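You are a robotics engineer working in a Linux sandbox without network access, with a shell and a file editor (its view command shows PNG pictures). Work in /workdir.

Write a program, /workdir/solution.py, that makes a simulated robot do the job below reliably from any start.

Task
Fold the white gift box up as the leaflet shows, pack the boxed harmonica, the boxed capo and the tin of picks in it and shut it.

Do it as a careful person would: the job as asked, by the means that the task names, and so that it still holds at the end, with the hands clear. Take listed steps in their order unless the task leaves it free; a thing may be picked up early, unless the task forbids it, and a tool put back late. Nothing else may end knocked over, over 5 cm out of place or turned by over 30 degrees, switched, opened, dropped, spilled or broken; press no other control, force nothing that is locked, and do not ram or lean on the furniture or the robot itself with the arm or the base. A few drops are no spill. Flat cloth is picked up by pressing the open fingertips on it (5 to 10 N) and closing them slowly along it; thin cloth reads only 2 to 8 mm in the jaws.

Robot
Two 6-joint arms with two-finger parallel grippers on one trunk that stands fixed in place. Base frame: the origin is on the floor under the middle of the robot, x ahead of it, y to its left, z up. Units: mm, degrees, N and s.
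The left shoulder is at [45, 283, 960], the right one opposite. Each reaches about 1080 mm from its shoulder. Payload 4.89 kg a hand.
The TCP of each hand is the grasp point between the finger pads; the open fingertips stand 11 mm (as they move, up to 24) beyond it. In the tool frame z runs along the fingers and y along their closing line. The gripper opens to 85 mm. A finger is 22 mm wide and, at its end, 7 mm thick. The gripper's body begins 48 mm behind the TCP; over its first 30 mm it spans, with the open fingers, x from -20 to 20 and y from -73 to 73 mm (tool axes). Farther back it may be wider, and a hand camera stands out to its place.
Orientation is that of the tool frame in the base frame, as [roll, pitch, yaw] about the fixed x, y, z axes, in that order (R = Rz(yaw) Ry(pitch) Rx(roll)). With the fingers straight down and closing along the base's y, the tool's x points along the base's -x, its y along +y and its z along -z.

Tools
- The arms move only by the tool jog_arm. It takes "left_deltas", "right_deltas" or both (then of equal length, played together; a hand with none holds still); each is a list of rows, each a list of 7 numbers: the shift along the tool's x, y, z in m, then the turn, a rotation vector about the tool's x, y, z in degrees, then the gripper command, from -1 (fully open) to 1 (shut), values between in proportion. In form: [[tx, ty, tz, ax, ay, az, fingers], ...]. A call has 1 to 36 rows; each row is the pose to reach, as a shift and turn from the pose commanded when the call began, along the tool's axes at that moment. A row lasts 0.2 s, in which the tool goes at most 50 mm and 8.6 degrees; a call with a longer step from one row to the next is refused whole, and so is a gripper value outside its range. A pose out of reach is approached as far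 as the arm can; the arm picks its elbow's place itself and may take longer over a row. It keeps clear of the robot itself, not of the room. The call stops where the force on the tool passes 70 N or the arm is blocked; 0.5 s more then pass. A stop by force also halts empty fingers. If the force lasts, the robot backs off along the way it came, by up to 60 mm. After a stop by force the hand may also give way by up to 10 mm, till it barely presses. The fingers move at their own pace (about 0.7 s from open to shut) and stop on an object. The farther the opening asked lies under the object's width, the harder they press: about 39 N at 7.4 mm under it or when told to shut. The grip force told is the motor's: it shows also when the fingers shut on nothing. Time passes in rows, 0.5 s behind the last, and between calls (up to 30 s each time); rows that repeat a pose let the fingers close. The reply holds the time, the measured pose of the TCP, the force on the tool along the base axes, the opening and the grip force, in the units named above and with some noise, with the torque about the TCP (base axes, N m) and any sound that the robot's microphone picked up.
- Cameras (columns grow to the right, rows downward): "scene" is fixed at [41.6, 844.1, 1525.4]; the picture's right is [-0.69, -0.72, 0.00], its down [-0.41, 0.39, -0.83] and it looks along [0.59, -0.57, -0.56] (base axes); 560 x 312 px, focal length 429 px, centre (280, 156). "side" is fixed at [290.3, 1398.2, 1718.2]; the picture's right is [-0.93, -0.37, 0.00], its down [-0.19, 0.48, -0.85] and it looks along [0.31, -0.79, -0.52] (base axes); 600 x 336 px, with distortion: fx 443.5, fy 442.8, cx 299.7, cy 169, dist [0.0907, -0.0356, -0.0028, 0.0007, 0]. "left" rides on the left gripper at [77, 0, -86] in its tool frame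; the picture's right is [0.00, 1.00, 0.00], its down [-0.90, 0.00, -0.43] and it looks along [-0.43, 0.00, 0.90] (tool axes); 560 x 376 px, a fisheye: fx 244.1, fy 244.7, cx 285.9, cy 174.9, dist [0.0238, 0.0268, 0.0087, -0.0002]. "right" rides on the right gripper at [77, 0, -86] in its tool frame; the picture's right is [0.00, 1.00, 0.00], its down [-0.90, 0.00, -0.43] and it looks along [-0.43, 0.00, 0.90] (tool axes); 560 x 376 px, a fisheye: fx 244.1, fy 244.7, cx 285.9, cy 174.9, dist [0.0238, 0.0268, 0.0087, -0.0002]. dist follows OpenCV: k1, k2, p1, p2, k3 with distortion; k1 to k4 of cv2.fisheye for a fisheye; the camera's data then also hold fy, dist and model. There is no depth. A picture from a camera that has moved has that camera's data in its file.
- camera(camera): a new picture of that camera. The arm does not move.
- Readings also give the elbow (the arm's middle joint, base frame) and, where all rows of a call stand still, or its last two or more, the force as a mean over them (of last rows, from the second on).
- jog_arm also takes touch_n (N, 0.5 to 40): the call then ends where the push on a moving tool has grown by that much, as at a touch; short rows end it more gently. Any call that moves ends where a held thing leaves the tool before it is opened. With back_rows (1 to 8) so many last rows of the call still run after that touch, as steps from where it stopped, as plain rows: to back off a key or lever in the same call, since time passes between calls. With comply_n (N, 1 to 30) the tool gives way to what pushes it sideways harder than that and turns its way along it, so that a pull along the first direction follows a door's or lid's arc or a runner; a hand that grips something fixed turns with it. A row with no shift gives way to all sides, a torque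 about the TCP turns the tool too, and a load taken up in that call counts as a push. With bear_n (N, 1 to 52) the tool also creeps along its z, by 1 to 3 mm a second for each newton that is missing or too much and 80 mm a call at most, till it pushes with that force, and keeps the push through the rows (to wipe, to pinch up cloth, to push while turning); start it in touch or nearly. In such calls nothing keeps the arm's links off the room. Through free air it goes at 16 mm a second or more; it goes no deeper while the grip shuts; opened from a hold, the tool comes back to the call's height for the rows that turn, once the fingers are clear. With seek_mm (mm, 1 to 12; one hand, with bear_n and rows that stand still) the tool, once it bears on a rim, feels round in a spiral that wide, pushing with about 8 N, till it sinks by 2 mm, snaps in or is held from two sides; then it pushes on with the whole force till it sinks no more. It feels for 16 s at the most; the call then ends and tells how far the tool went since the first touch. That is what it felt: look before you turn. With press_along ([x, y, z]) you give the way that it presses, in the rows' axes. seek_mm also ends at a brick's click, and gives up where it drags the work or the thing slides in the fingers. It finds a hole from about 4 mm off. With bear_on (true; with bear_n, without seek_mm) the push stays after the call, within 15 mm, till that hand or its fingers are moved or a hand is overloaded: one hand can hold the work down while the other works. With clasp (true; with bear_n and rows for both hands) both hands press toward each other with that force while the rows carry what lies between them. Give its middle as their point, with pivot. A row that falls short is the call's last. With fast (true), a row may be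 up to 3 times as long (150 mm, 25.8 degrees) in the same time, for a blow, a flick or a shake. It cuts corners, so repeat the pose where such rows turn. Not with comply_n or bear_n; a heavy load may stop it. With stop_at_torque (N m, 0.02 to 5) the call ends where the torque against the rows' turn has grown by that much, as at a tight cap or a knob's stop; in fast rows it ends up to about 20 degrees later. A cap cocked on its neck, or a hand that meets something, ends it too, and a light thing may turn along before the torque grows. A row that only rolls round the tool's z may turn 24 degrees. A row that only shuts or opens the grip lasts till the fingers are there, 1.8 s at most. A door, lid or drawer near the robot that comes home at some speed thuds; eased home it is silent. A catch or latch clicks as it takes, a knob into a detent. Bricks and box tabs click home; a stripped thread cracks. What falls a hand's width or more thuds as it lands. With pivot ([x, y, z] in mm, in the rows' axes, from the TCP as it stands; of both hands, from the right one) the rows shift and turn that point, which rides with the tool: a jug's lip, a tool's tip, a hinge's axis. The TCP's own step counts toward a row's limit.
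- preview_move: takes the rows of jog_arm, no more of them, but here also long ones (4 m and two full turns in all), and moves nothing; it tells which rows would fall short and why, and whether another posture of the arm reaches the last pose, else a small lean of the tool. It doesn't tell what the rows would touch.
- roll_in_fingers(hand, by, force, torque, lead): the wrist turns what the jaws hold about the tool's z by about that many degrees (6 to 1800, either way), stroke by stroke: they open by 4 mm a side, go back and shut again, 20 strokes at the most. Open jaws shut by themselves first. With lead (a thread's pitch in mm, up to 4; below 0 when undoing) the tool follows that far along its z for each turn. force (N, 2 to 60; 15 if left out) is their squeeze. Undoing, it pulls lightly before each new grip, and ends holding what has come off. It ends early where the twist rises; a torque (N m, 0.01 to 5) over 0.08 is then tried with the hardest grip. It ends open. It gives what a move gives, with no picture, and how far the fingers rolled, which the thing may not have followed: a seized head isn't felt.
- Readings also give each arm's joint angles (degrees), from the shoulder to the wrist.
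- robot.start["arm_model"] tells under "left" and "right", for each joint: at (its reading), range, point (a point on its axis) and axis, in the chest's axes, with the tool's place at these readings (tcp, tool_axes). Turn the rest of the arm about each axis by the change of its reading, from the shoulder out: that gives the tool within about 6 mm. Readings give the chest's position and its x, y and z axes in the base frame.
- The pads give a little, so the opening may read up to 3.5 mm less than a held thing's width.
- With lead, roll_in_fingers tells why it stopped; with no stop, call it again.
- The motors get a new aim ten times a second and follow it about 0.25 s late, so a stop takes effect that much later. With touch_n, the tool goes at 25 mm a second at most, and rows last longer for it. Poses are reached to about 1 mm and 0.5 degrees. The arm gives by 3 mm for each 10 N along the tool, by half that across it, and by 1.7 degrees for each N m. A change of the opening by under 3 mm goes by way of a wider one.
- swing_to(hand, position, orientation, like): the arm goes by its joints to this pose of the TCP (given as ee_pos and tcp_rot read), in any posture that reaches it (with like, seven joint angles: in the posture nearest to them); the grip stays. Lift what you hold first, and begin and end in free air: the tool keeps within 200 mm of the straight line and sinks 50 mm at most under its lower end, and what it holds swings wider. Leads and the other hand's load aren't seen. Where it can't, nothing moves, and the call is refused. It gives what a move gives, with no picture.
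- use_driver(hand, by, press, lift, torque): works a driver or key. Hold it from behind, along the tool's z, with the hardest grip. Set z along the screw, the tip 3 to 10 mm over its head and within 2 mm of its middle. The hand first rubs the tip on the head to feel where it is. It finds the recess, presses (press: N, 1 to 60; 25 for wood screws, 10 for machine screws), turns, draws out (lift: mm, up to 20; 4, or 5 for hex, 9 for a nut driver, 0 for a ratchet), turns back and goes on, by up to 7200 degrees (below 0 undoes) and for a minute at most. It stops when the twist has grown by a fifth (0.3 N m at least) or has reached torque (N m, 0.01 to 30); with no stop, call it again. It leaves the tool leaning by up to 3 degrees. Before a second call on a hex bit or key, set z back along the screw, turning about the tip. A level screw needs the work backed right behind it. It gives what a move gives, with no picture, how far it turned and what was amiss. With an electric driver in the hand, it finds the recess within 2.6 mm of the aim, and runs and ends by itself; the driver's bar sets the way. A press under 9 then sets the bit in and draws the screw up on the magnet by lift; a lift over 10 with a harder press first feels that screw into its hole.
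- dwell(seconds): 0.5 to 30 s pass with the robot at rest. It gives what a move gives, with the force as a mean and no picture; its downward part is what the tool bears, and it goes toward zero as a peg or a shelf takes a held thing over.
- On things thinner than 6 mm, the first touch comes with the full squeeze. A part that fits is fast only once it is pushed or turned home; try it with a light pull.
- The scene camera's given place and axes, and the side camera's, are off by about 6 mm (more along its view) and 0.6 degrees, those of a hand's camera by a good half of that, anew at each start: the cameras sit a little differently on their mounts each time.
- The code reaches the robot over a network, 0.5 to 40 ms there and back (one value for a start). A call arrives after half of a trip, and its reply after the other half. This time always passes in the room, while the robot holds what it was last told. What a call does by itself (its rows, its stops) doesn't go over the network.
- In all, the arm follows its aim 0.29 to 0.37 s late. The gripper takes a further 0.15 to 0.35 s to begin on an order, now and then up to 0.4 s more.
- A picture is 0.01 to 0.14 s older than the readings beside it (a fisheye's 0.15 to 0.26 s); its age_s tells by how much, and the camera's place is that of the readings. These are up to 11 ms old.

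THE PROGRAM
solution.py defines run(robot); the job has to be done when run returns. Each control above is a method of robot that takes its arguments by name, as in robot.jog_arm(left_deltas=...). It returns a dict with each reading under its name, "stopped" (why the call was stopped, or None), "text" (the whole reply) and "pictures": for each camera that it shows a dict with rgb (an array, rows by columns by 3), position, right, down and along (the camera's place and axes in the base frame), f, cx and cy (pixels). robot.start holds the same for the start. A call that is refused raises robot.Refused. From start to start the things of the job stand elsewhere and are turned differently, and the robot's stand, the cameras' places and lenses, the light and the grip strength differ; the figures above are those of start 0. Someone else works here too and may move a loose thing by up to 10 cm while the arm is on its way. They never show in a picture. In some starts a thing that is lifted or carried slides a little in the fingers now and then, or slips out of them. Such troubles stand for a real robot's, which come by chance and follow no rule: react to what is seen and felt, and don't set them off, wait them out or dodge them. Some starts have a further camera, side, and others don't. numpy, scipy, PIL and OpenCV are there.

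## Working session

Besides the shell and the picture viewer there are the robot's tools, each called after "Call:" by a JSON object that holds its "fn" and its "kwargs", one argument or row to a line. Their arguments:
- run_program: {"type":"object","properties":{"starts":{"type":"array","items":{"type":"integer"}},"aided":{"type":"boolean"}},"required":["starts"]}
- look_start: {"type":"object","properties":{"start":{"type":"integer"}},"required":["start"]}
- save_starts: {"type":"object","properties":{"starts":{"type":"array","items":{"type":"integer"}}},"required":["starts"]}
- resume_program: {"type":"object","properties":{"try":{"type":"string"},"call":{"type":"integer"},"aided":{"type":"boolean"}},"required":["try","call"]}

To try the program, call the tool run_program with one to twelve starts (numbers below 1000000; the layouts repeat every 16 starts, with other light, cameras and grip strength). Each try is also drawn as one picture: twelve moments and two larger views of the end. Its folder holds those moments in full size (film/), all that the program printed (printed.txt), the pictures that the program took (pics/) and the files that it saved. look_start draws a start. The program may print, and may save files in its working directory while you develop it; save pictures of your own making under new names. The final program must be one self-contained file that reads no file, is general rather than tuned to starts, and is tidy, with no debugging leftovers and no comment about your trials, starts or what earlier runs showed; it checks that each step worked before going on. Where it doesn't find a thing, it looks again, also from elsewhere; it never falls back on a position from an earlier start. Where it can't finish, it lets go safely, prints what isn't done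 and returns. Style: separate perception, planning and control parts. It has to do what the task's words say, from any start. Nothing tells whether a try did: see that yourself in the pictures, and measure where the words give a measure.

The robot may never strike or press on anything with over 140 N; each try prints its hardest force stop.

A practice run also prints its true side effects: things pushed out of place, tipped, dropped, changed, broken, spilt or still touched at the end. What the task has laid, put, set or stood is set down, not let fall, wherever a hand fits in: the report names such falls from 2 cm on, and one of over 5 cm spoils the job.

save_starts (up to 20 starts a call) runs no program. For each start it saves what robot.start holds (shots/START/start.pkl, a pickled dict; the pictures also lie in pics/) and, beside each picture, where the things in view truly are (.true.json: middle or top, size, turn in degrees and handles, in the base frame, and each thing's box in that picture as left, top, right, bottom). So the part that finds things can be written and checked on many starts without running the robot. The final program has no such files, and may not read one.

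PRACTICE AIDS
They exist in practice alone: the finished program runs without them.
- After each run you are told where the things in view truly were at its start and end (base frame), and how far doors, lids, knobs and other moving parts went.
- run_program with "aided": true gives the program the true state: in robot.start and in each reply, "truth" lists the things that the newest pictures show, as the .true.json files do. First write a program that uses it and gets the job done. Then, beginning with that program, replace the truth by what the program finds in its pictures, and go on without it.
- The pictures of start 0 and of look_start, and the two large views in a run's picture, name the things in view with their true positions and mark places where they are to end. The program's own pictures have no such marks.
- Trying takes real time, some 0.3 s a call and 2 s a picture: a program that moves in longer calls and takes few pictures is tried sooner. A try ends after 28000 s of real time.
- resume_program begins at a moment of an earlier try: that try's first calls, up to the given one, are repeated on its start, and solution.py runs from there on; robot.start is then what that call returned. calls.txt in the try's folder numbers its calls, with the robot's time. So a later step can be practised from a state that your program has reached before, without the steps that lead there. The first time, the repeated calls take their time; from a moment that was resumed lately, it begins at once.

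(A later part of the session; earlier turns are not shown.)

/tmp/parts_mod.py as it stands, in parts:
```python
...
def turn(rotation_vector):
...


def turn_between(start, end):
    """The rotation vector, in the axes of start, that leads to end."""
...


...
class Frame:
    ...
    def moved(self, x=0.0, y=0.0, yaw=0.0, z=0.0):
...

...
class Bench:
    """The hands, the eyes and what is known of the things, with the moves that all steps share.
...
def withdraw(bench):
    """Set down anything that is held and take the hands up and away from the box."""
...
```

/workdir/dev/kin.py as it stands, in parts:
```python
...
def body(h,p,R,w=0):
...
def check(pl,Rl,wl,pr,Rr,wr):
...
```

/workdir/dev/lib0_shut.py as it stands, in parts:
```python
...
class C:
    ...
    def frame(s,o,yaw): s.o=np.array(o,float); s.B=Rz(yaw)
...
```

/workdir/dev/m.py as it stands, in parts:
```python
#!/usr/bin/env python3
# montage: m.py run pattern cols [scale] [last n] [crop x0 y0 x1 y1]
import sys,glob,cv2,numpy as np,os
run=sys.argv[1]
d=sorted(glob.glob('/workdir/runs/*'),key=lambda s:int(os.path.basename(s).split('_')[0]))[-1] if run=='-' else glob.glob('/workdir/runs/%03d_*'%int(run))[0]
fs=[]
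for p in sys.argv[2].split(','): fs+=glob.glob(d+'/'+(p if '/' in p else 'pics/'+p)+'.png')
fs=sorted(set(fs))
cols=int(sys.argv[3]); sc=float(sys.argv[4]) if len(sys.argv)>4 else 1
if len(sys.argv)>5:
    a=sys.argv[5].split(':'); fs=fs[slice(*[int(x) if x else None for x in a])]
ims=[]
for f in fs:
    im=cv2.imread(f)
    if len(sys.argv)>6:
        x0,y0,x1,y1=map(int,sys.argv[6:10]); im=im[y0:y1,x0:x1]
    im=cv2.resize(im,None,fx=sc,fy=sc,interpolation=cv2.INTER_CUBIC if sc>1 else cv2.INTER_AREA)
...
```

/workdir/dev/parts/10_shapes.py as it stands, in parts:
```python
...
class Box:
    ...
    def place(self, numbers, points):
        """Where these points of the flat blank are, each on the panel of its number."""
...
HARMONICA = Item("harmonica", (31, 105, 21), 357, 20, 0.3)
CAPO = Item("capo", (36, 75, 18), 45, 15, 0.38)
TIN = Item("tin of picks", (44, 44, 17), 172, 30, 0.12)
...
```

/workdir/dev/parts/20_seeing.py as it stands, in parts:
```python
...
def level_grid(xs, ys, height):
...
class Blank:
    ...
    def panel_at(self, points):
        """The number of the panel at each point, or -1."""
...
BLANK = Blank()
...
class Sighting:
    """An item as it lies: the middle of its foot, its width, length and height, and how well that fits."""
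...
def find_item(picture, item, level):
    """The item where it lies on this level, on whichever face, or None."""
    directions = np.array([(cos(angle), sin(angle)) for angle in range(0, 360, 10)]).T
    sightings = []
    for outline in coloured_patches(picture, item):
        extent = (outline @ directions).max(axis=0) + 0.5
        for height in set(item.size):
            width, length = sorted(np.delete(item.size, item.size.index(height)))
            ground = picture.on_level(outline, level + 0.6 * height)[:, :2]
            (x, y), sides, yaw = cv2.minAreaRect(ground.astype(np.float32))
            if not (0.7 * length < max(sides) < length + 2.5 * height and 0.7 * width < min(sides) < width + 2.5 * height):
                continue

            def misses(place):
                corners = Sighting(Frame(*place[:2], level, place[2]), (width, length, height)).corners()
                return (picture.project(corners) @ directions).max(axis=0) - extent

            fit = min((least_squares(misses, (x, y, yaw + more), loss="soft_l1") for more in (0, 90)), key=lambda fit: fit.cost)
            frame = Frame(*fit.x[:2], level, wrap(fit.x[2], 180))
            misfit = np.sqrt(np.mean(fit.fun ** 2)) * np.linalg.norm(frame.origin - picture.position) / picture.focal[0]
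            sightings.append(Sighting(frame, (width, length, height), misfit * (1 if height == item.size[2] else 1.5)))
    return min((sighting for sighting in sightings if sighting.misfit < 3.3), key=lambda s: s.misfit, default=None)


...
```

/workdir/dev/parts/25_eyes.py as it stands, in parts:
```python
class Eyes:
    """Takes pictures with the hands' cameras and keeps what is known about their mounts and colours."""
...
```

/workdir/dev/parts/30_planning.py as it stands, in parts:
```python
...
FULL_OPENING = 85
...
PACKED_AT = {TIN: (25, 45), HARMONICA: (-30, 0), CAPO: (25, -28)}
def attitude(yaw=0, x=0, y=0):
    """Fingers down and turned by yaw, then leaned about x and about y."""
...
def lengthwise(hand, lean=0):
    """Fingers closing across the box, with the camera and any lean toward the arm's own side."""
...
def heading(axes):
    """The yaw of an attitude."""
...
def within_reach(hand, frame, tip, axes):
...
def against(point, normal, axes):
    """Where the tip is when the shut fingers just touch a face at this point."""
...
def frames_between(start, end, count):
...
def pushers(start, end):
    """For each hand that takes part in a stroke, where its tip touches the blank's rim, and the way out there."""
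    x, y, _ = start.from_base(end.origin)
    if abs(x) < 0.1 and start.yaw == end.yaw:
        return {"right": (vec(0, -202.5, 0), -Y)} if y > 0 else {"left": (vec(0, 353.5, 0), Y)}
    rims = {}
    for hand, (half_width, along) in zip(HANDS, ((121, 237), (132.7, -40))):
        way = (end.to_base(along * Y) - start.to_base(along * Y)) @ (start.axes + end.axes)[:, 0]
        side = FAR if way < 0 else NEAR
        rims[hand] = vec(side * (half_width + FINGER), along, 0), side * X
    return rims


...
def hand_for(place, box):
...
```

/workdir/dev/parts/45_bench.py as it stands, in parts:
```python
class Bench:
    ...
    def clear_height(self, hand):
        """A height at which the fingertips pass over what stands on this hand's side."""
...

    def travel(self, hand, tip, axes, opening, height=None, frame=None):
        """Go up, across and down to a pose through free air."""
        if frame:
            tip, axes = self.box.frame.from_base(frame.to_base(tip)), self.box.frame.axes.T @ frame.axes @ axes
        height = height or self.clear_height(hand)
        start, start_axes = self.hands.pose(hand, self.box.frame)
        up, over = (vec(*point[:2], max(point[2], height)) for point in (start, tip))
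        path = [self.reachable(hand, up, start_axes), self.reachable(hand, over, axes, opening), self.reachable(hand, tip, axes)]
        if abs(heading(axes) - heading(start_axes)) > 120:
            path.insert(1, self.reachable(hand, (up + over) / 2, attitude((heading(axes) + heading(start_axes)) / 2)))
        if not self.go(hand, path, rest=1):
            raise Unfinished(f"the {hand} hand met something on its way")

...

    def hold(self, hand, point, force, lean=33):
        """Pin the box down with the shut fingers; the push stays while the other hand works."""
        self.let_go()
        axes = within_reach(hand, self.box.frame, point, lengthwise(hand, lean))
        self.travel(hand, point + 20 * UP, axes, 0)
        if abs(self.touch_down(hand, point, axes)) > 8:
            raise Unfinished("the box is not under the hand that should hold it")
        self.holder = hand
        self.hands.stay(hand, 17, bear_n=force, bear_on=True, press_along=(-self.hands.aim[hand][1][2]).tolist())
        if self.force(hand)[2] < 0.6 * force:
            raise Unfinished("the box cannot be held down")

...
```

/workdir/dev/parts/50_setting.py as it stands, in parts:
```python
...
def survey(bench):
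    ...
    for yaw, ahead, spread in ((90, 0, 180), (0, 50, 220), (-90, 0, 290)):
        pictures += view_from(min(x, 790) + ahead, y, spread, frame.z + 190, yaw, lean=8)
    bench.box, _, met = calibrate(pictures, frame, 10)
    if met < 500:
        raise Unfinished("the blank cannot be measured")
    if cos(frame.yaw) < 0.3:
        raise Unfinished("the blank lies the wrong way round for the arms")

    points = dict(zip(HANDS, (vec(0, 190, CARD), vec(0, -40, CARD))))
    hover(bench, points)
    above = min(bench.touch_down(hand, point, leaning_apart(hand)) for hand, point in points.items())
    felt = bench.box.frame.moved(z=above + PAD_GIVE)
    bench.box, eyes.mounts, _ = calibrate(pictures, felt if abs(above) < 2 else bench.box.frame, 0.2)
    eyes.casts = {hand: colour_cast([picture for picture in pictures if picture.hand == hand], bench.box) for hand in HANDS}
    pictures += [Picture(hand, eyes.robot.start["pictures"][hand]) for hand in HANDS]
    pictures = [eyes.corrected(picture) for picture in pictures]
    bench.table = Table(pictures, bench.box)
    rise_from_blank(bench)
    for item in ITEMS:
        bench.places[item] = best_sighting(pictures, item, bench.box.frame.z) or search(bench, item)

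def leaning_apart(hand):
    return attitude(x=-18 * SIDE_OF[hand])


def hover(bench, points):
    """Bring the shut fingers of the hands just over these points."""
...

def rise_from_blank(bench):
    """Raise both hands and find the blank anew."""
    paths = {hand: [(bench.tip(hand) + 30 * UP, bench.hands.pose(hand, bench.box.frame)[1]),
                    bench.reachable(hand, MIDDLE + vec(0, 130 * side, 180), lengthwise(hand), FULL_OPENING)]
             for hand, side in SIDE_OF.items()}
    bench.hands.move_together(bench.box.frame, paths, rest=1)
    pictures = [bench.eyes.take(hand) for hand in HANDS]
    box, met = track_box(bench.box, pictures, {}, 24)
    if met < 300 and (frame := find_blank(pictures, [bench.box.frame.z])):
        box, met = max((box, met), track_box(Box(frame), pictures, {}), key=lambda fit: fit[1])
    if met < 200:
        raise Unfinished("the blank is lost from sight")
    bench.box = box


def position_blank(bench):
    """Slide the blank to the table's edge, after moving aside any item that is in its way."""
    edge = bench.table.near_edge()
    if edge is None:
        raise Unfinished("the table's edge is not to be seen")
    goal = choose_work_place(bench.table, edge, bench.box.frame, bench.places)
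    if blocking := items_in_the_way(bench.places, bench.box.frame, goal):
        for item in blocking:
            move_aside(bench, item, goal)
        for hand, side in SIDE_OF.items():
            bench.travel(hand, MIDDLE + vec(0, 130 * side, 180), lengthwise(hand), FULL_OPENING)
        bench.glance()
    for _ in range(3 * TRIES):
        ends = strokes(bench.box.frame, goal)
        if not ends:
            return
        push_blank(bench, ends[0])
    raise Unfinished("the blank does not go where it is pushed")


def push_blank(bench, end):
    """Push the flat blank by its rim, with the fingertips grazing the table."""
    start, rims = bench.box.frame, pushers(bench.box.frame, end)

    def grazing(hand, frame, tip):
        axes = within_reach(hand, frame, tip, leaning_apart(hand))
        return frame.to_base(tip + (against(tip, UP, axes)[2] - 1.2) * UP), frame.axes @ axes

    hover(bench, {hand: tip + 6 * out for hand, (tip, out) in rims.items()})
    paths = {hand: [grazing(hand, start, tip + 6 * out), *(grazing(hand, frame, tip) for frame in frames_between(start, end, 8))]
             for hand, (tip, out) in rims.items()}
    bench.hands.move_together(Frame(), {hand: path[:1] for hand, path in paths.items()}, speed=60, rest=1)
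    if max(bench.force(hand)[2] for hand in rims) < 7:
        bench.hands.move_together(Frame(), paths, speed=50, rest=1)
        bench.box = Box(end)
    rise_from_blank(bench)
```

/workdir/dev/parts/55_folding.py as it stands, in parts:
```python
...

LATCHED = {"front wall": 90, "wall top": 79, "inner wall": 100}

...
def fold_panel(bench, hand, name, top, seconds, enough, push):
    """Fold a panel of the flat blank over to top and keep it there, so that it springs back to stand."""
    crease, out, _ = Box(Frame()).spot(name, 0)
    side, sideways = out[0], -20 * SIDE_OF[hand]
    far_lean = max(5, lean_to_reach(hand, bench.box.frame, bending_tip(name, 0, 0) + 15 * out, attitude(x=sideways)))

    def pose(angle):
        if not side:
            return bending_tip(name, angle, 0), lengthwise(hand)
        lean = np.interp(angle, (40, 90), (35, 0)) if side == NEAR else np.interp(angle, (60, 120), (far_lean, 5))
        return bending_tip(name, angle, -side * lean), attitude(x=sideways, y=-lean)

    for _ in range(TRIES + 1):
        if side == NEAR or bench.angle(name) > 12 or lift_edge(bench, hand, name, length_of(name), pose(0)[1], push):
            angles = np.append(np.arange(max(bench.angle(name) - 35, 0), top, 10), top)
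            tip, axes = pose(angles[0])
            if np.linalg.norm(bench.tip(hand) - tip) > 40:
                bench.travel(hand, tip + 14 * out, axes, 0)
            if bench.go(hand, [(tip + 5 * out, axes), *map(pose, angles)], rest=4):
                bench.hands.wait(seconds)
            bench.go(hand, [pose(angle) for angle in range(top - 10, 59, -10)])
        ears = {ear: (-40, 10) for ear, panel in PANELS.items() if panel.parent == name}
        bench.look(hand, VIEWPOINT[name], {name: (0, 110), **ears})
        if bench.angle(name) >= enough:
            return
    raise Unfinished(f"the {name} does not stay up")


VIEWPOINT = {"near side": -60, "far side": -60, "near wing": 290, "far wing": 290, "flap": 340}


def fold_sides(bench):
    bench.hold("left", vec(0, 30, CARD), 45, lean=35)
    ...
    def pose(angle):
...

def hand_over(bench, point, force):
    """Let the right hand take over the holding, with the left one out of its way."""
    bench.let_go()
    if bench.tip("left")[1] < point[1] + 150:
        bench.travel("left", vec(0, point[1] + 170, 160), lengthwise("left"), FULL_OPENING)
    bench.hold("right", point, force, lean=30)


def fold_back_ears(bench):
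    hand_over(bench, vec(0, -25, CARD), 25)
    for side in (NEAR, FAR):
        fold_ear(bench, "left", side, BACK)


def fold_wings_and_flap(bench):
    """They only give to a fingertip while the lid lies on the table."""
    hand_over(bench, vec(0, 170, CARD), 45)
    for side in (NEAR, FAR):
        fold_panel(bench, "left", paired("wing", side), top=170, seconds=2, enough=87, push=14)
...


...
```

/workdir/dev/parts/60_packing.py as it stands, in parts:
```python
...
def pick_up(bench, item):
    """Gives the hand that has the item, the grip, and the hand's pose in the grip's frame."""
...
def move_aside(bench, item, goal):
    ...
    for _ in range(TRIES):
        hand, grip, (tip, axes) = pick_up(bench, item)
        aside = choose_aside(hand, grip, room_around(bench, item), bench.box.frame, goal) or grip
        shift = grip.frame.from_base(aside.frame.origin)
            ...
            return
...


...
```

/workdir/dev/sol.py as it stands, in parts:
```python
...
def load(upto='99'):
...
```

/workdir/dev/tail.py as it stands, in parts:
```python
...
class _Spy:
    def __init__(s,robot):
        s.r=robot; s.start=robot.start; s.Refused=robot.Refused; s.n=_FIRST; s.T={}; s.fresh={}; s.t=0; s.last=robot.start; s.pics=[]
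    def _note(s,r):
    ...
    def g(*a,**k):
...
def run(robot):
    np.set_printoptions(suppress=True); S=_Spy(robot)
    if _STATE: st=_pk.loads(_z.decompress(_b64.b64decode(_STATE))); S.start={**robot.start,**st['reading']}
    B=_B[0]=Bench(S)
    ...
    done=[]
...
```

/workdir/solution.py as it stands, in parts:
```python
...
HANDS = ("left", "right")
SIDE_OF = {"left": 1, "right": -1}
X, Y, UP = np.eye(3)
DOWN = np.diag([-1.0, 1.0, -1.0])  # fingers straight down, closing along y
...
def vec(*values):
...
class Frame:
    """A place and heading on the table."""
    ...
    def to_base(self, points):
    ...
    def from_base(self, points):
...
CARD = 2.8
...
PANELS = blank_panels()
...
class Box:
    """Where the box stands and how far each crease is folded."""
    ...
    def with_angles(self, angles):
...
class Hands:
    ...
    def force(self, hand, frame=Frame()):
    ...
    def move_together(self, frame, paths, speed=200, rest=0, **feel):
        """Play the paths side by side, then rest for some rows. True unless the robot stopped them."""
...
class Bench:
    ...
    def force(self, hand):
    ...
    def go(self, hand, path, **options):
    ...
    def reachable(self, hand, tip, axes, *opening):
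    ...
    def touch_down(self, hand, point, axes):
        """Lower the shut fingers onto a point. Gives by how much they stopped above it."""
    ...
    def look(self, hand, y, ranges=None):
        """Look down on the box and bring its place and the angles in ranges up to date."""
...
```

```bash
cd /workdir && sed -n '/LOOK #35/,/RISE #101/p' runs/041_start0/log.txt | cut -c1-150; sed -n '/ITEM #34/,/ITEM #52/p' runs/041_start3/log.txt | cut -c1-150
```

```text
LOOK #35 (833.4 -119.9 37.0) err(0.4 0.1 0.0) [506] 
  #36 60.2 r [   0.3 -208.1   20.8] F[-1.1 -0.9  0. ] w0
  #37 61.5 r [   0.1 -209.7    1.2] F[ 0.5 -0.  -0.4] w0
  #38 64.2 r [   1.7 -142.8    2.1] F[ 0.7 -3.4  5.4] w0
  #39 67.7 l [  1.3 204.6 180.3] F[-0.2 -0.2 -0.2] w85 | r [ -0.1 -58.3 179.2] F[0.5 1.1 0.6] w85
RISE #41 (813.4 -91.5 36.9) err(0.4 -0.5 -0.1) [495] 
  #42 71.6 r [   0.  -208.2   19.5] F[-0.2  0.3  1.4] w0
  #43 73.0 r [   0.3 -208.3    0. ] F[-0.9 -0.5 -0.1] w0
  #44 75.7 r [   0.7 -178.2    2.3] F[-0.  -2.5  4.4] w0
  #45 79.2 l [  0.8 204.  179.9] F[-1.   0.3  0.1] w85 | r [  1.6 -58.9 179.1] F[-0.2  0.5  0. ] w85
RISE #47 (806.0 -80.6 36.9) err(-0.0 -0.6 -0.1) [471] 
  #48 83.1 r [   0.6 -207.7   19.3] F[0.  0.5 0.1] w0
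  #49 84.4 r [   0.1 -208.5    0.6] F[ 0.3 -0.9 -0.4] w0
  #50 87.1 r [  -0.6 -190.     1.9] F[ 0.2 -1.9  4.4] w0
  #51 90.6 l [ -0.8 205.1 179.9] F[1.2 0.5 0. ] w85 | r [ -0.1 -56.7 178. ] F[-0.7 -0.1  0. ] w85
RISE #53 (803.8 -77.8 36.8) err(0.8 -0.8 -0.2) [485] 
  #54 94.5 r [   0.1 -209.2   17.6] F[-0.4  1.2 -0.3] w0
  #55 95.8 r [   1.3 -209.3   -0.3] F[-1.2 -0.4  4.1] w0
  #56 98.6 r [   0.7 -194.3    0.9] F[-0.  -0.7  2.2] w0
  #57 101.9 l [  0.2 203.1 180.3] F[-0.7 -0.5 -0.6] w85 | r [  0.5 -58.1 179. ] F[ 0.1 -0.2 -0.3] w85
RISE #59 (802.4 -76.4 36.7) err(0.4 -0.4 -0.3) [498] 
  #60 106.0 l [-137.7  236.5   22.9] F[0.8 0.8 0.7] w0 | r [150.1 -41.   19.5] F[0.9 0.1 0.2] w0
  #61 107.3 l [-137.1  237.     2.8] F[0.7 0.5 0. ] w0 | r [150.7 -41.    1.8] F[ 0.2 -0.   0.1] w0
  #62 112.6 l [  3.2 279.8   2.5] F[-1.9  0.7  4.1] w0 | r [  59.3 -106.4    2.4] F[2.1 1.2 4. ] w0
  #63 116.1 l [ -1.4 203.4 179.5] F[ 0.4 -0.2 -0.4] w85 | r [  1.6 -55.6 177.9] F[-0.7  0.8  0. ] w85
RISE #65 (760.0 -98.8 11.1) err(0.0 -0.8 0.1) [476] 
  #66 120.5 l [-139.6  234.8   17.4] F[1.  0.6 0.3] w0 | r [-148.9  -39.4   18.6] F[-0.6  0.3 -1.1] w0
  #67 121.8 l [-136.9  237.9    2.6] F[-0.2 -0.1 -0.1] w0 | r [-149.5  -40.6   -1.5] F[-0.3 -0.4 -0.1] w0
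  #68 124.5 l [-73.  259.3   2.6] F[ 0.4  0.3 -0.7] w0 | r [-137.7  -11.9   -0.2] F[-0.7  0.1 -0.9] w0
  #69 128.0 l [  2.4 206.5 182.3] F[ 0.3 -0.7 -0.2] w85 | r [  1.3 -56.5 178.2] F[ 0.  -0.2 -0.2] w85
RISE #71 (768.2 -94.4 11.0) err(0.2 -0.4 0.0) [485] 
  #72 131.7 r [   0.  -208.3   20.8] F[-0.6 -0.4 -0.3] w0
  #73 133.0 r [   1.4 -208.    -0.1] F[ 0.2 -0.   0.3] w0
  #74 135.7 r [  -0.  -189.3    0.7] F[-0.  -2.2  4.6] w0
  #75 139.2 l [ -1.1 204.2 181.3] F[ 0.6  0.7 -0.1] w85 | r [  0.6 -58.3 179.2] F[-0.8  0.2  0.7] w85
RISE #77 (766.5 -86.8 11.0) err(0.5 -0.8 -0.0) [499] 
  #78 143.3 l [-138.8  237.4   20.4] F[-0.3 -0.1 -0.1] w0 | r [150.1 -40.9  19.5] F[0.3 0.1 0. ] w0
  #79 144.7 l [-138.5  239.4    1.6] F[ 0.   0.1 -0.4] w0 | r [151.1 -40.7   1.7] F[0.4 0.4 0.5] w0
  #80 147.4 l [-85.1 258.3   2. ] F[-0.7  0.3  1.2] w0 | r [137.2 -68.3   0.4] F[-0.1 -0.9  1.1] w0
  #81 150.9 l [ -1.3 204.4 180.3] F[-0.2 -0.2  1. ] w85 | r [  0.9 -56.1 179.3] F[-0.7 -0.1  0.6] w85
RISE #83 (762.1 -90.1 7.0) err(0.1 -0.1 0.0) [481] 
  #84 154.8 r [   1.3 -207.7   20.9] F[-0.5  0.3 -0.3] w0
  #85 156.1 r [   0.5 -207.9   -0.1] F[ 0.2  0.4 -0.6] w0
  #86 158.8 r [   0.6 -193.     0.8] F[ 0.4 -1.8  2.6] w0
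  #87 162.3 l [ -2.5 204.  180.9] F[ 0.6 -0.4 -0.7] w85 | r [  0.5 -54.4 179.1] F[-0.6  0.4  0.9] w85
RISE #89 (761.8 -86.1 7.1) err(-0.2 -1.1 0.1) [498] 
  #90 166.4 l [-140.6  236.9   19.3] F[0.1 0.2 0.3] w0 | r [-148.6  -39.9   19.8] F[ 0.2 -0.4  0.8] w0
  #91 167.7 l [-139.4  238.4    0.3] F[ 0.1 -0.2 -0.3] w0 | r [-148.4  -40.3    0.5] F[0.1 0.6 0. ] w0
  #92 170.4 l [-95.7 251.7   2.2] F[ 0.2 -0.8 -1. ] w0 | r [-137.7  -21.9    0.7] F[-0.2  0.1 -0.5] w0
  #93 173.9 l [ -1.3 203.5 179.7] F[ 0.1 -0.7 -0.7] w85 | r [ -0.6 -57.6 178.1] F[ 0.2 -0.3 -0.7] w85
RISE #95 (775.8 -84.4 1.5) err(-0.2 -0.4 -0.5) [501] 
  #96 178.0 l [136.8 238.9  22.1] F[0.2 0.4 0.4] w0 | r [150.  -39.5  23. ] F[ 0.3 -0.4 -0.3] w0
  #97 179.3 l [137.5 238.    1.9] F[ 0.8 -0.   0.5] w0 | r [149.8 -39.5   1.6] F[0. 0. 0.] w0
  #98 182.0 l [130.  233.8   1. ] F[-0.9 -0.6  0.2] w0 | r [137.1 -43.9  -0.3] F[-1.   0.1 -0.4] w0
  #99 185.6 l [ -2.2 204.1 181.8] F[-0.2  0.1 -0.2] w85 | r [ -0.  -54.9 178. ] F[-0.4 -0.5  0.5] w85
RISE #101 (768.2 -85.6 0.5) err(0.2 -0.6 -0.5) [477] 
ITEM #34 capo (643.1 -340.6 12) (np.int64(36), np.int64(75), 18) fit 0.6 true [([643.0, -340.0, 749.0], 12.0, 0)]
  #35 52.1 r [-120.7 -236.9    5.3] F[ 0.2 -0.8 -0.3] w54
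  #36 54.2 r [-120.7 -236.9    5.4] F[-0.1  0.   0.1] w36
  #37 56.3 r [-122.7 -276.7   18.3] F[-0.  -0.3 -1. ] w0 stopped in row 4 (right hand): the held thing left the tool
  #38 58.2 r [-122.7 -276.7   18.3] F[ 0.  -0.1 -0.1] w48
  #39 60.2 r [-129.1 -230.9  109.2] F[ 0.1  0.7 -0. ] w85
ITEM #40 capo (640.4 -358.9 11) (np.int64(36), np.int64(75), 18) fit 0.4 true [([640.0, -359.0, 749.0], 11.0, 0)]
  #41 61.7 r [-130.4 -209.   109.4] F[ 0.4  0.3 -0.1] w85
ITEM #42 capo (640.4 -359.1 11) (np.int64(36), np.int64(75), 18) fit 0.5 true [([640.0, -359.0, 749.0], 11.0, 0)]
  #43 63.6 r [-122.5 -254.3   43.7] F[-0.6  0.4 -0.1] w54
ITEM #44 capo (639.7 -358.7 12) (np.int64(36), np.int64(75), 18) fit 0.6 true [([640.0, -359.0, 749.0], 11.0, 0)]
  #45 66.2 r [-123.9 -254.6    5.4] F[-0.1  0.4 -0.9] w54
  #46 68.2 r [-123.9 -254.6    5.7] F[0.  0.2 0. ] w36
  #47 69.5 r [-122.9 -274.3   17.6] F[-0.1  0.1  0.7] w36
  #48 70.9 r [-123.2 -273.1    5.7] F[1.3 0.2 0.9] w36 stopped in row 1 (right hand): TOUCH
  #49 72.5 r [-123.2 -273.1    5.7] F[ 0.2 -0.1  0. ] w48
  #50 73.6 r [-123.2 -273.1    5.7] F[-0.1 -0.2 -0.1] w48
  #51 75.6 r [-129.8 -230.4  110.2] F[-0.4  0.7 -0.2] w85
ITEM #52 capo (639.9 -377.8 11) (np.int64(36), np.int64(75), 18) fit 0.4 true [([640.0, -377.0, 749.0], 11.0, 0)]
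```

```bash
cd /workdir && python3 - <<'E'
p='dev/parts/50_setting.py'; s=open(p).read()
s=s.replace('''    points = dict(zip(HANDS, (vec(0, 190, CARD), vec(0, -40, CARD))))
    hover(bench, points)
    above = min(bench.touch_down(hand, point, leaning_apart(hand)) for hand, point in points.items())
''','''    poses = {hand: (vec(0, y, CARD), attitude(x=-10 * SIDE_OF[hand])) for hand, y in zip(HANDS, (230, -55))}
    hover(bench, poses)
    above = min(bench.touch_down(hand, *pose) for hand, pose in poses.items())
''')
a=s.index('def leaning_apart'); b=s.index('def rise_from_blank')
s=s[:a]+'''def hover(bench, poses):
    """Bring the shut fingers of the hands just over these poses."""
    for hand in poses:
        if abs(heading(bench.hands.pose(hand, bench.box.frame)[1])) > 120:
            bench.go(hand, [bench.reachable(hand, bench.tip(hand), DOWN)])
    paths = {hand: [bench.reachable(hand, vec(*tip[:2], height), axes, 0) for height in (100, 22)]
             for hand, (tip, axes) in poses.items()}
    bench.hands.move_together(bench.box.frame, paths, rest=1)


'''+s[b:]
a=s.index('def push_blank')
s=s[:a]+'''def push_blank(bench, end, edge):
    """Push the flat blank by its rim, with the fingertips on the table or, beyond its edge, lower still."""
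    start, rims = bench.box.frame, pushers(bench.box.frame, end)
    paths = {}
    for hand, (tip, out) in rims.items():
        upright = attitude(x=-10 * SIDE_OF[hand] * (len(rims) - 1))
        axes = within_reach(hand, max(start, end, key=lambda frame: frame.to_base(tip)[0]), tip, upright)
        overhangs = max(frame.to_base(tip)[0] for frame in (start, end)) < edge - 24
        tip = tip + (against(tip, UP, axes)[2] - (9 if overhangs else 2.5)) * UP
        paths[hand] = [(start.to_base(tip + 6 * out), start.axes @ axes)]
        paths[hand] += [(frame.to_base(tip), frame.axes @ axes) for frame in frames_between(start, end, 8)]
    hover(bench, {hand: (start.from_base(path[0][0]), start.axes.T @ path[0][1]) for hand, path in paths.items()})
    bench.hands.move_together(Frame(), {hand: path[:1] for hand, path in paths.items()}, speed=60, rest=1)
    if max(bench.force(hand)[2] for hand in rims) < 11:
        bench.hands.move_together(Frame(), paths, speed=40, rest=1)
        bench.box = Box(end)
    rise_from_blank(bench)


'''
s=s.replace("push_blank(bench, ends[0])","push_blank(bench, ends[0], edge)")
open(p,'w').write(s)
p='dev/parts/30_planning.py'; s=open(p).read()
s=s.replace("(132.7, -40)","(132.7, -55)")
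open(p,'w').write(s)
p='dev/parts/55_folding.py'; s=open(p).read()
s=s.replace('''        ears = {ear: (-40, 10) for ear, panel in PANELS.items() if panel.parent == name}
        bench.look(hand, VIEWPOINT[name], {name: (0, 110), **ears})
''','''        bench.box = bench.box.with_angles({ear: SPLAY for ear, panel in PANELS.items() if panel.parent == name})
        bench.look(hand, VIEWPOINT[name], {name: (0, 110)})
''')
s=s.replace('''VIEWPOINT = {"near side": -60, "far side": -60, "near wing": 290, "far wing": 290, "flap": 340}


''','')
s=s.replace('''LATCHED = {''','''VIEWPOINT = {"near side": -60, "far side": -60, "near wing": 290, "far wing": 290, "flap": 340}
SPLAY = -17  # the ears bend outward when their side is folded right over
LATCHED = {''')
open(p,'w').write(s)
p='dev/parts/20_seeing.py'; s=open(p).read()
s=s.replace("sorted(np.delete(item.size, item.size.index(height)))","sorted(np.delete(item.size, item.size.index(height)).tolist())")
open(p,'w').write(s)
open('dev/b','w').write('''#!/usr/bin/env python3
# b [to] | b final | b RUNDIR[,RUNDIR] from to
import sys,glob,pickle,base64,zlib,os
a=sys.argv[1:]; src=''.join(open(f).read() for f in sorted(glob.glob('/workdir/dev/parts/*.py')))
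if a!=['final']:
    state,fr,to='',0,int(a[-1]) if a else 99
    if len(a)==3:
        fr=int(a[1]); sts=[]
        for d in sorted(sum((glob.glob('/workdir/runs/'+x+('' if '_' in x else '*')) for x in a[0].split(',')),[])):
            if os.path.exists(f'{d}/state{fr}.pkl'): sts.append(pickle.load(open(f'{d}/state{fr}.pkl','rb'))); print('resume',d,'call',sts[-1][0])
        state=base64.b64encode(zlib.compress(pickle.dumps(sts))).decode()
    src+=f'\\n_FROM,_TO,_STATE={fr},{to},{state!r}\\n'+open('/workdir/dev/tail.py').read()
open('/workdir/solution.py','w').write(src); compile(src,'solution.py','exec')
''')
p='dev/tail.py'; s=open(p).read()
s=s.replace("s.n=_FIRST;","s.n=0;")
s=s.replace("st=_pk.loads(_z.decompress(_b64.b64decode(_STATE))); S.start","S.n,st=min(_pk.loads(_z.decompress(_b64.b64decode(_STATE))),key=lambda x:np.abs(np.subtract(x[1]['reading']['left_ee_pos'],robot.start['left_ee_pos'])).sum()+np.abs(np.subtract(x[1]['reading']['right_ee_pos'],robot.start['right_ee_pos'])).sum()); S.start")
open(p,'w').write(s)
E
python3 - <<'E'
import sys; sys.path.insert(0,'/workdir/dev')
from sol import *; import kin
S=load()
for x0 in (669,750,846):
  for yaw in (-29,0,37):
    f=S.Frame(x0,-80,740,yaw); g=[]
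    for sl in (-1,0,1):
      for sr in (-1,0,1):
        P=[]
        for h,t in (('left',S.vec(132*sl,237,0)),('right',S.vec(144*sr,-55,0))):
            R=f.axes@S.within_reach(h,f,t,S.attitude(x=-10*S.SIDE_OF[h])); P+=[f.to_base(t)-24*R[:,2],R,0]
        g.append(kin.check(*P)['gap'])
    print(x0,yaw,np.round(g))
E
dev/b 041 3 5
```

```text
669 -29 [191. 227. 303. 233. 191. 233. 195. 225. 190.]
669 0 [191. 227. 303. 233. 191. 233. 303. 227. 191.]
669 37 [191. 227. 179. 233. 191. 233. 303. 227. 191.]
750 -29 [191. 227. 303. 233. 191. 233. 209. 201. 180.]
750 0 [191. 227. 303. 233. 191. 233. 303. 227. 191.]
750 37 [191. 227. 148. 233. 191. 227. 303. 227. 187.]
846 -29 [191. 227. 303. 218. 183. 235. 176. 183. 176.]
846 0 [191. 227. 291. 233. 191. 223. 295. 221. 191.]
846 37 [191. 227. 168. 233. 191. 164. 303. 227. 168.]
resume /workdir/runs/041_start0 call 131
resume /workdir/runs/041_start13 call 60
resume /workdir/runs/041_start3 call 98
```

```bash
cd /workdir && cat > dev/dry.py <<'E'
# dry run: ideal robot, canned perception. prints per step the worst clearances
import sys; sys.path.insert(0,'/workdir/dev')
from sol import *; import kin, inspect
from scipy.spatial.transform import Rotation as Ro
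from scipy.spatial import cKDTree
S=load()
x0=float(sys.argv[1]); y0=float(sys.argv[2]); steps=[int(a) for a in sys.argv[3:]] or range(2,len(S.STEPS))
REST={'near side':88,'far side':88,'near wing':98,'far wing':98,'flap':68,'front wall':90,'back wall':38,'lid':0}
grid=S.level_grid(np.arange(-140,140,6.),np.arange(-210,350,6.),0).reshape(-1,3); num=S.BLANK.panel_at(grid); grid=grid[num>=0]; num=num[num>=0]
class Fake:
    class Refused(Exception): pass
    def __init__(s):
        s.P={'left':[np.array([x0,200,920.]),S.lengthwise('left'),85],'right':[np.array([x0,-60,920.]),S.lengthwise('right'),85]}; s.t=0; s.start=s.read(); s.W={}; s.n=0; s.grip=0
    def read(s):
        r=dict(text='heard: click, click',stopped=None,time_s=s.t)
        for h,(p,R,w) in s.P.items(): r.update({h+'_ee_pos':p.copy(),h+'_tcp_rot':Ro.from_matrix(R).as_euler('xyz',degrees=True),h+'_gripper_width':max(w,getattr(s,'grip',0)),h+'_wrist_force':np.zeros(3)})
        return r
    def dwell(s,seconds): s.t+=seconds; return s.read()
    def jog_arm(s,**k):
        s.n+=1; P0={h:list(v) for h,v in s.P.items()}; n=len(k.get('left_deltas') or k['right_deltas']); assert n<=36
        who='/'.join(f.function for f in inspect.stack()[2:7] if f.function not in('move','move_together','go','stay','<module>'))
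        tree=cKDTree(B.box.frame.to_base(B.box.place(num,grid)))
        for i in range(n):
            for h in S.HANDS:
                if h+'_deltas' in k:
                    r=k[h+'_deltas'][i]; p,R,_=P0[h]; q=[p+R@np.array(r[:3])*1000,R@S.turn(r[3:6]),(1-r[6])*42.5]
                    assert np.linalg.norm(q[0]-s.P[h][0])<50 and np.linalg.norm(S.turn_between(s.P[h][1],q[1]))<8.6,(who,i); s.P[h]=q
            c=kin.check(*s.P['left'],*s.P['right']); v=dict(gap=c['gap'],reach=min(c['ml'],c['mr']),low=c['low'],q7=175-max(abs(c['q7l']),abs(c['q7r'])),q6=90-max(abs(c['q6l']-90),abs(c['q6r']-90)))
            for h in S.HANDS:
                if h+'_deltas' in k:
                    H,A,_,_=kin.body(h,*s.P[h]); H=H if 'travel' in who else H[H[:,3]>10]; A=np.vstack([H,A]); d,j=tree.query(A[:,:3]); m=(d-A[:,3]).argmin()
                    key='travel' if 'travel' in who else 'body'; v[key]=min(v.get(key,999),(d-A[:,3]).min()); pan=list(S.PANELS)[num[j[m]]]
            for a,b in v.items():
                if b<LIM[a] and b<s.W.get((a,who),(999,))[0]: s.W[a,who]=(round(b),s.n,pan if a in('body','travel') else '',*[B.box.frame.from_base(s.P[h][0]+24*s.P[h][1][:,2]).round().astype(int).tolist() for h in S.HANDS])
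        s.t+=.2*n+.6; return s.read()
LIM=dict(gap=25,reach=5,low=25,q7=8,q6=15,body=4,travel=4)
R=Fake(); B=S.Bench(R); B.box=S.Box(S.Frame(x0,y0,740,0))
class F:
    def __matmul__(s,o): return 15
    def __getitem__(s,i): return 40
S.Bench.force=lambda s,h:F()
def glance(s,ranges=None,hands=0,**k):
    s.box=s.box.with_angles({n:(min(REST.get(n,84),hi) if n!='lid' or hi<95 else 92) for n,(lo,hi) in (ranges or {}).items()}); return True
S.Bench.glance=glance; S.Eyes.take=lambda s,h:None
B.places={S.TIN:S.Sighting(S.Frame(x0+60,400,740,20),S.TIN.size),S.HARMONICA:S.Sighting(S.Frame(x0-30,380,740,130),S.HARMONICA.size),S.CAPO:S.Sighting(S.Frame(x0+30,-380,740,-50),S.CAPO.size)}
class T:
    def room_without(s,*a): return lambda p:np.full(len(p),50.)
    def forget(s,p): pass
B.table=T()
def find_item(p,item,level):
    R.grip=item.size[0]
    return B.places[item] if level<741 else S.Sighting(B.box.frame.moved(*S.PACKED_AT[item]),item.size)
S.find_item=find_item
for i,(name,step) in enumerate(S.STEPS):
    if i<2: continue
    if i>max(steps): break
    R.W={}; R.grip=0; step(B)
    if i in steps:
        print(i,name,round(R.t),R.n)
        for k,v in R.W.items(): print('    ',*k,*v)
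if max(steps)==len(S.STEPS)-1: R.W={}; S.withdraw(B); print('withdraw',R.W)
E
python3 dev/dry.py 669 -85; python3 dev/dry.py 817 -85
```

```text
2 the sides 173 22
     gap travel/hold/fold_sides -5 1  [0, 30, 110] [0, 25, 156]
3 the front ears 202 32
     body fold_ear/fold_front_ears -5 25 far front ear [0, 30, 3] [96, -116, 7]
4 the front wall 254 65
     body insist/latch/lock_front 1 62 near front ear [0, 30, 3] [0, -83, 13]
5 the back ears 294 80
     body fold_ear/fold_back_ears -5 78 far back ear [96, 116, 7] [0, -25, 2]
6 the wings and the flap 383 119
7 the back wall 428 135
     body push_lid/raise_back_wall -11 133 flap [0, 215, 135] [0, -25, 2]
8 packing 491 166
     gap carry/pack/pack_items -39 152  [-30, 0, 75] [0, -30, 160]
     gap set_down/pack/pack_items -37 153  [-30, 0, 39] [0, -30, 160]
     body set_down/pack/pack_items 2 144 far side [25, 45, 4] [0, -30, 160]
     gap pack/pack_items -35 155  [-30, 0, 4] [0, -30, 160]
     body pack/pack_items 2 145 far side [25, 45, 4] [0, -30, 160]
     gap travel/pack/pack_items -45 156  [-30, 0, 139] [0, -30, 160]
9 shutting the lid 578 187
     body push_lid/shut -7 172 flap [0, 207, 142] [0, -85, 53]
     body lower_lid/shut -37 178 lid [0, 52, 52] [0, -135, 100]
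withdraw {}
2 the sides 173 22
     gap travel/hold/fold_sides -5 1  [0, 30, 110] [0, 25, 156]
3 the front ears 202 32
     body fold_ear/fold_front_ears -5 25 far front ear [0, 30, 3] [96, -116, 8]
4 the front wall 254 65
     body insist/latch/lock_front 1 62 near front ear [0, 30, 3] [0, -83, 13]
5 the back ears 294 80
     body fold_ear/fold_back_ears -5 78 far back ear [96, 116, 7] [0, -25, 2]
6 the wings and the flap 383 119
7 the back wall 428 135
     body push_lid/raise_back_wall -11 133 flap [0, 215, 135] [0, -25, 2]
8 packing 491 166
     gap carry/pack/pack_items -39 152  [-30, 0, 75] [0, -30, 160]
     gap set_down/pack/pack_items -37 153  [-30, 0, 39] [0, -30, 160]
     body set_down/pack/pack_items 2 144 far side [25, 45, 4] [0, -30, 160]
     gap pack/pack_items -35 155  [-30, 0, 4] [0, -30, 160]
     body pack/pack_items 2 145 far side [25, 45, 4] [0, -30, 160]
     gap travel/pack/pack_items -44 156  [-30, 0, 173] [0, -30, 160]
9 shutting the lid 578 187
     body push_lid/shut -7 172 flap [0, 207, 142] [0, -85, 53]
     body lower_lid/shut -37 178 lid [0, 52, 52] [0, -135, 100]
withdraw {}
```

```bash
cd /workdir && python3 - <<'E'
p='dev/parts/45_bench.py'; s=open(p).read()
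s=s.replace('''    def travel(self, hand, tip, axes, opening, height=None, frame=None):''','''    def make_room(self, hand, y):
        """Take the other hand away from where this one is going, unless it is holding the box."""
        other = HANDS[1 - HANDS.index(hand)]
        if other != self.holder and SIDE_OF[other] * (self.tip(other)[1] - y) < 150:
            self.travel(other, vec(0, y + 190 * SIDE_OF[other], max(160, self.clear_height(other))), lengthwise(other), FULL_OPENING)

    def travel(self, hand, tip, axes, opening, height=None, frame=None):''')
s=s.replace('''        height = height or self.clear_height(hand)
''','''        self.make_room(hand, tip[1])
        height = height or self.clear_height(hand)
''')
open(p,'w').write(s)
p='dev/parts/55_folding.py'; s=open(p).read()
a=s.index('def hand_over'); b=s.index('def fold_back_ears')
s=s[:a]+s[b:]
s=s.replace('hand_over(bench, vec(0, -25, CARD), 25)','bench.hold("right", vec(0, -25, CARD), 25)').replace('hand_over(bench, vec(0, 170, CARD), 45)','bench.hold("right", vec(0, 170, CARD), 45)')
open(p,'w').write(s)
p='dev/parts/45_bench.py'; s=open(p).read()
s=s.replace("force, lean=33):","force, lean=30):")
open(p,'w').write(s)
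p='dev/parts/60_packing.py'; s=open(p).read()
s=s.replace('''        hand, grip, (tip, axes) = pick_up(bench, item)
        frame, height''','''        bench.make_room(hand_for(bench.places[item], bench.box), 0)
        hand, grip, (tip, axes) = pick_up(bench, item)
        bench.make_room(hand, 0)
        frame, height''')
open(p,'w').write(s)
p='dev/dry.py'; s=open(p).read()
s=s.replace("np.array([x0,200,920.])","np.array([x0,y0+204,944.])").replace("np.array([x0,-60,920.])","np.array([x0,y0-56,944.])")
open(p,'w').write(s)
E
python3 dev/dry.py 669 -85 | grep -v body;  python3 dev/dry.py 817 -115 | grep -v body; dev/b 041 3 5
```

```text
2 the sides 175 23
3 the front ears 204 33
4 the front wall 255 66
5 the back ears 296 81
6 the wings and the flap 385 120
7 the back wall 430 136
8 packing 498 169
9 shutting the lid 585 190
withdraw {}
2 the sides 175 23
3 the front ears 204 33
4 the front wall 255 66
5 the back ears 295 81
     reach travel/fold_ear/fold_back_ears 3 77  [60, 93, 137] [0, -25, 2]
6 the wings and the flap 385 120
7 the back wall 430 136
8 packing 498 169
9 shutting the lid 585 190
withdraw {}
resume /workdir/runs/041_start0 call 131
resume /workdir/runs/041_start13 call 60
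resume /workdir/runs/041_start3 call 98
```

Call:
{"fn": "resume_program", "kwargs": {
  "try": "runs/041_start13",
  "call": 60,
  "aided": true
}}

```text
start 13: the program ran to its end; ended at 454 s after 104 calls; force stops 0; side effects: fan box is still touched; picture: runs/042_start13/film.png
truly, at the start (base frame, mm): white gift box middle [717.0, -162.0, 741.0], turned -29.0 degrees; boxed harmonica middle [722.0, 424.0, 750.0], turned -171.0 degrees; white gift box inside top [717.0, -161.0, 743.0], turned -29.0 degrees; boxed capo middle [640.0, -417.0, 749.0], turned 122.0 degrees; tin of picks middle [854.0, 262.0, 748.0], turned -85.0 degrees; white gift box inner wall middle [634.0, -314.0, 741.0], turned to -0.0 degrees (shut 90.0, open 0.0); white gift box wall top middle [648.0, -288.0, 741.0], turned to -0.0 degrees (shut 90.0, open 0.0); white gift box front wall middle [662.0, -262.0, 741.0], turned to -0.0 degrees (shut 90.0, open 0.0); white gift box left lid wing middle [739.0, 82.0, 741.0], turned to 0.0 degrees (shut 90.0, open 0.0); white gift box right front ear middle [757.0, -313.0, 741.0], turned to -0.0 degrees (shut 90.0, open 0.0); white gift box left front ear middle [568.0, -209.0, 741.0], turned to -0.0 degrees (shut 90.0, open 0.0); white gift box left back ear middle [676.0, -12.0, 741.0], turned to 0.0 degrees (shut 90.0, open 0.0); white gift box right side middle [811.0, -214.0, 741.0], turned to -0.0 degrees (shut 90.0, open 0.0); white gift box lid middle [823.0, 32.0, 741.0], turned to 0.0 degrees (shut 90.0, open 0.0); white gift box lid flap middle [872.0, 123.0, 741.0], turned to -0.0 degrees (shut 90.0, open 0.0); white gift box left side middle [622.0, -110.0, 741.0], turned to -0.0 degrees (shut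 90.0, open 0.0)
truly, at the end (base frame, mm): white gift box middle [671.0, -123.0, 741.0], turned -1.0 degrees; boxed harmonica middle [722.0, 424.0, 750.0], turned -171.0 degrees; white gift box inside top [671.0, -121.0, 743.0], turned -1.0 degrees; boxed capo middle [640.0, -417.0, 749.0], turned 122.0 degrees; tin of picks middle [854.0, 262.0, 748.0], turned -85.0 degrees; white gift box inner wall middle [670.0, -202.0, 769.0], turned to 98.4 degrees (shut 90.0, open 0.0); white gift box front wall middle [670.0, -209.0, 768.0], turned to 89.5 degrees (shut 90.0, open 0.0); white gift box wall top middle [670.0, -206.0, 795.0], turned to 80.7 degrees (shut 90.0, open 0.0); white gift box left front ear middle [617.0, -205.0, 769.0], turned to 89.6 degrees (shut 90.0, open 0.0); white gift box right front ear middle [723.0, -207.0, 769.0], turned to 89.6 degrees (shut 90.0, open 0.0); white gift box left side middle [589.0, -122.0, 768.0], turned to 88.8 degrees (shut 90.0, open 0.0); white gift box right side middle [753.0, -123.0, 768.0], turned to 88.8 degrees (shut 90.0, open 0.0); white gift box left back ear middle [619.0, -42.0, 769.0], turned to 96.9 degrees (shut 90.0, open 0.0); white gift box back wall middle [672.0, -9.0, 741.0], turned to 0.1 degrees (shut 90.0, open 0.0); white gift box right back ear middle [762.0, -12.0, 768.0], turned to -15.1 degrees (shut 90.0, open 0.0); white gift box lid middle [674.0, 99.0, 742.0], turned to -0.1 degrees (shut 90.0, open 0.0)
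truly, parts that move: white gift box inner wall turns from 90 (shut) to 0 (open) degrees: -0 at the start, -0 to 127.1 on the way, 98.4 at the end; white gift box wall top turns from 90 (shut) to 0 (open) degrees: -0 at the start, -0 to 82.5 on the way, 80.7 at the end; white gift box front wall turns from 90 (shut) to 0 (open) degrees: -0 at the start, -0.1 to 90.5 on the way, 89.5 at the end; white gift box left lid wing turns from 90 (shut) to 0 (open) degrees: 0 at the start, 0 to 0 on the way, -0 at the end; white gift box right front ear turns from 90 (shut) to 0 (open) degrees: -0 at the start, -31.2 to 153.4 on the way, 89.6 at the end; white gift box left front ear turns from 90 (shut) to 0 (open) degrees: -0 at the start, -35.1 to 159.7 on the way, 89.6 at the end; white gift box left back ear turns from 90 (shut) to 0 (open) degrees: 0 at the start, -35.1 to 162.1 on the way, 96.9 at the end; white gift box right side turns from 90 (shut) to 0 (open) degrees: -0 at the start, -0 to 147.5 on the way, 88.8 at the end
FAILED after 3:265s 4:337s | Unfinished('the near back ear does not stay in')
```

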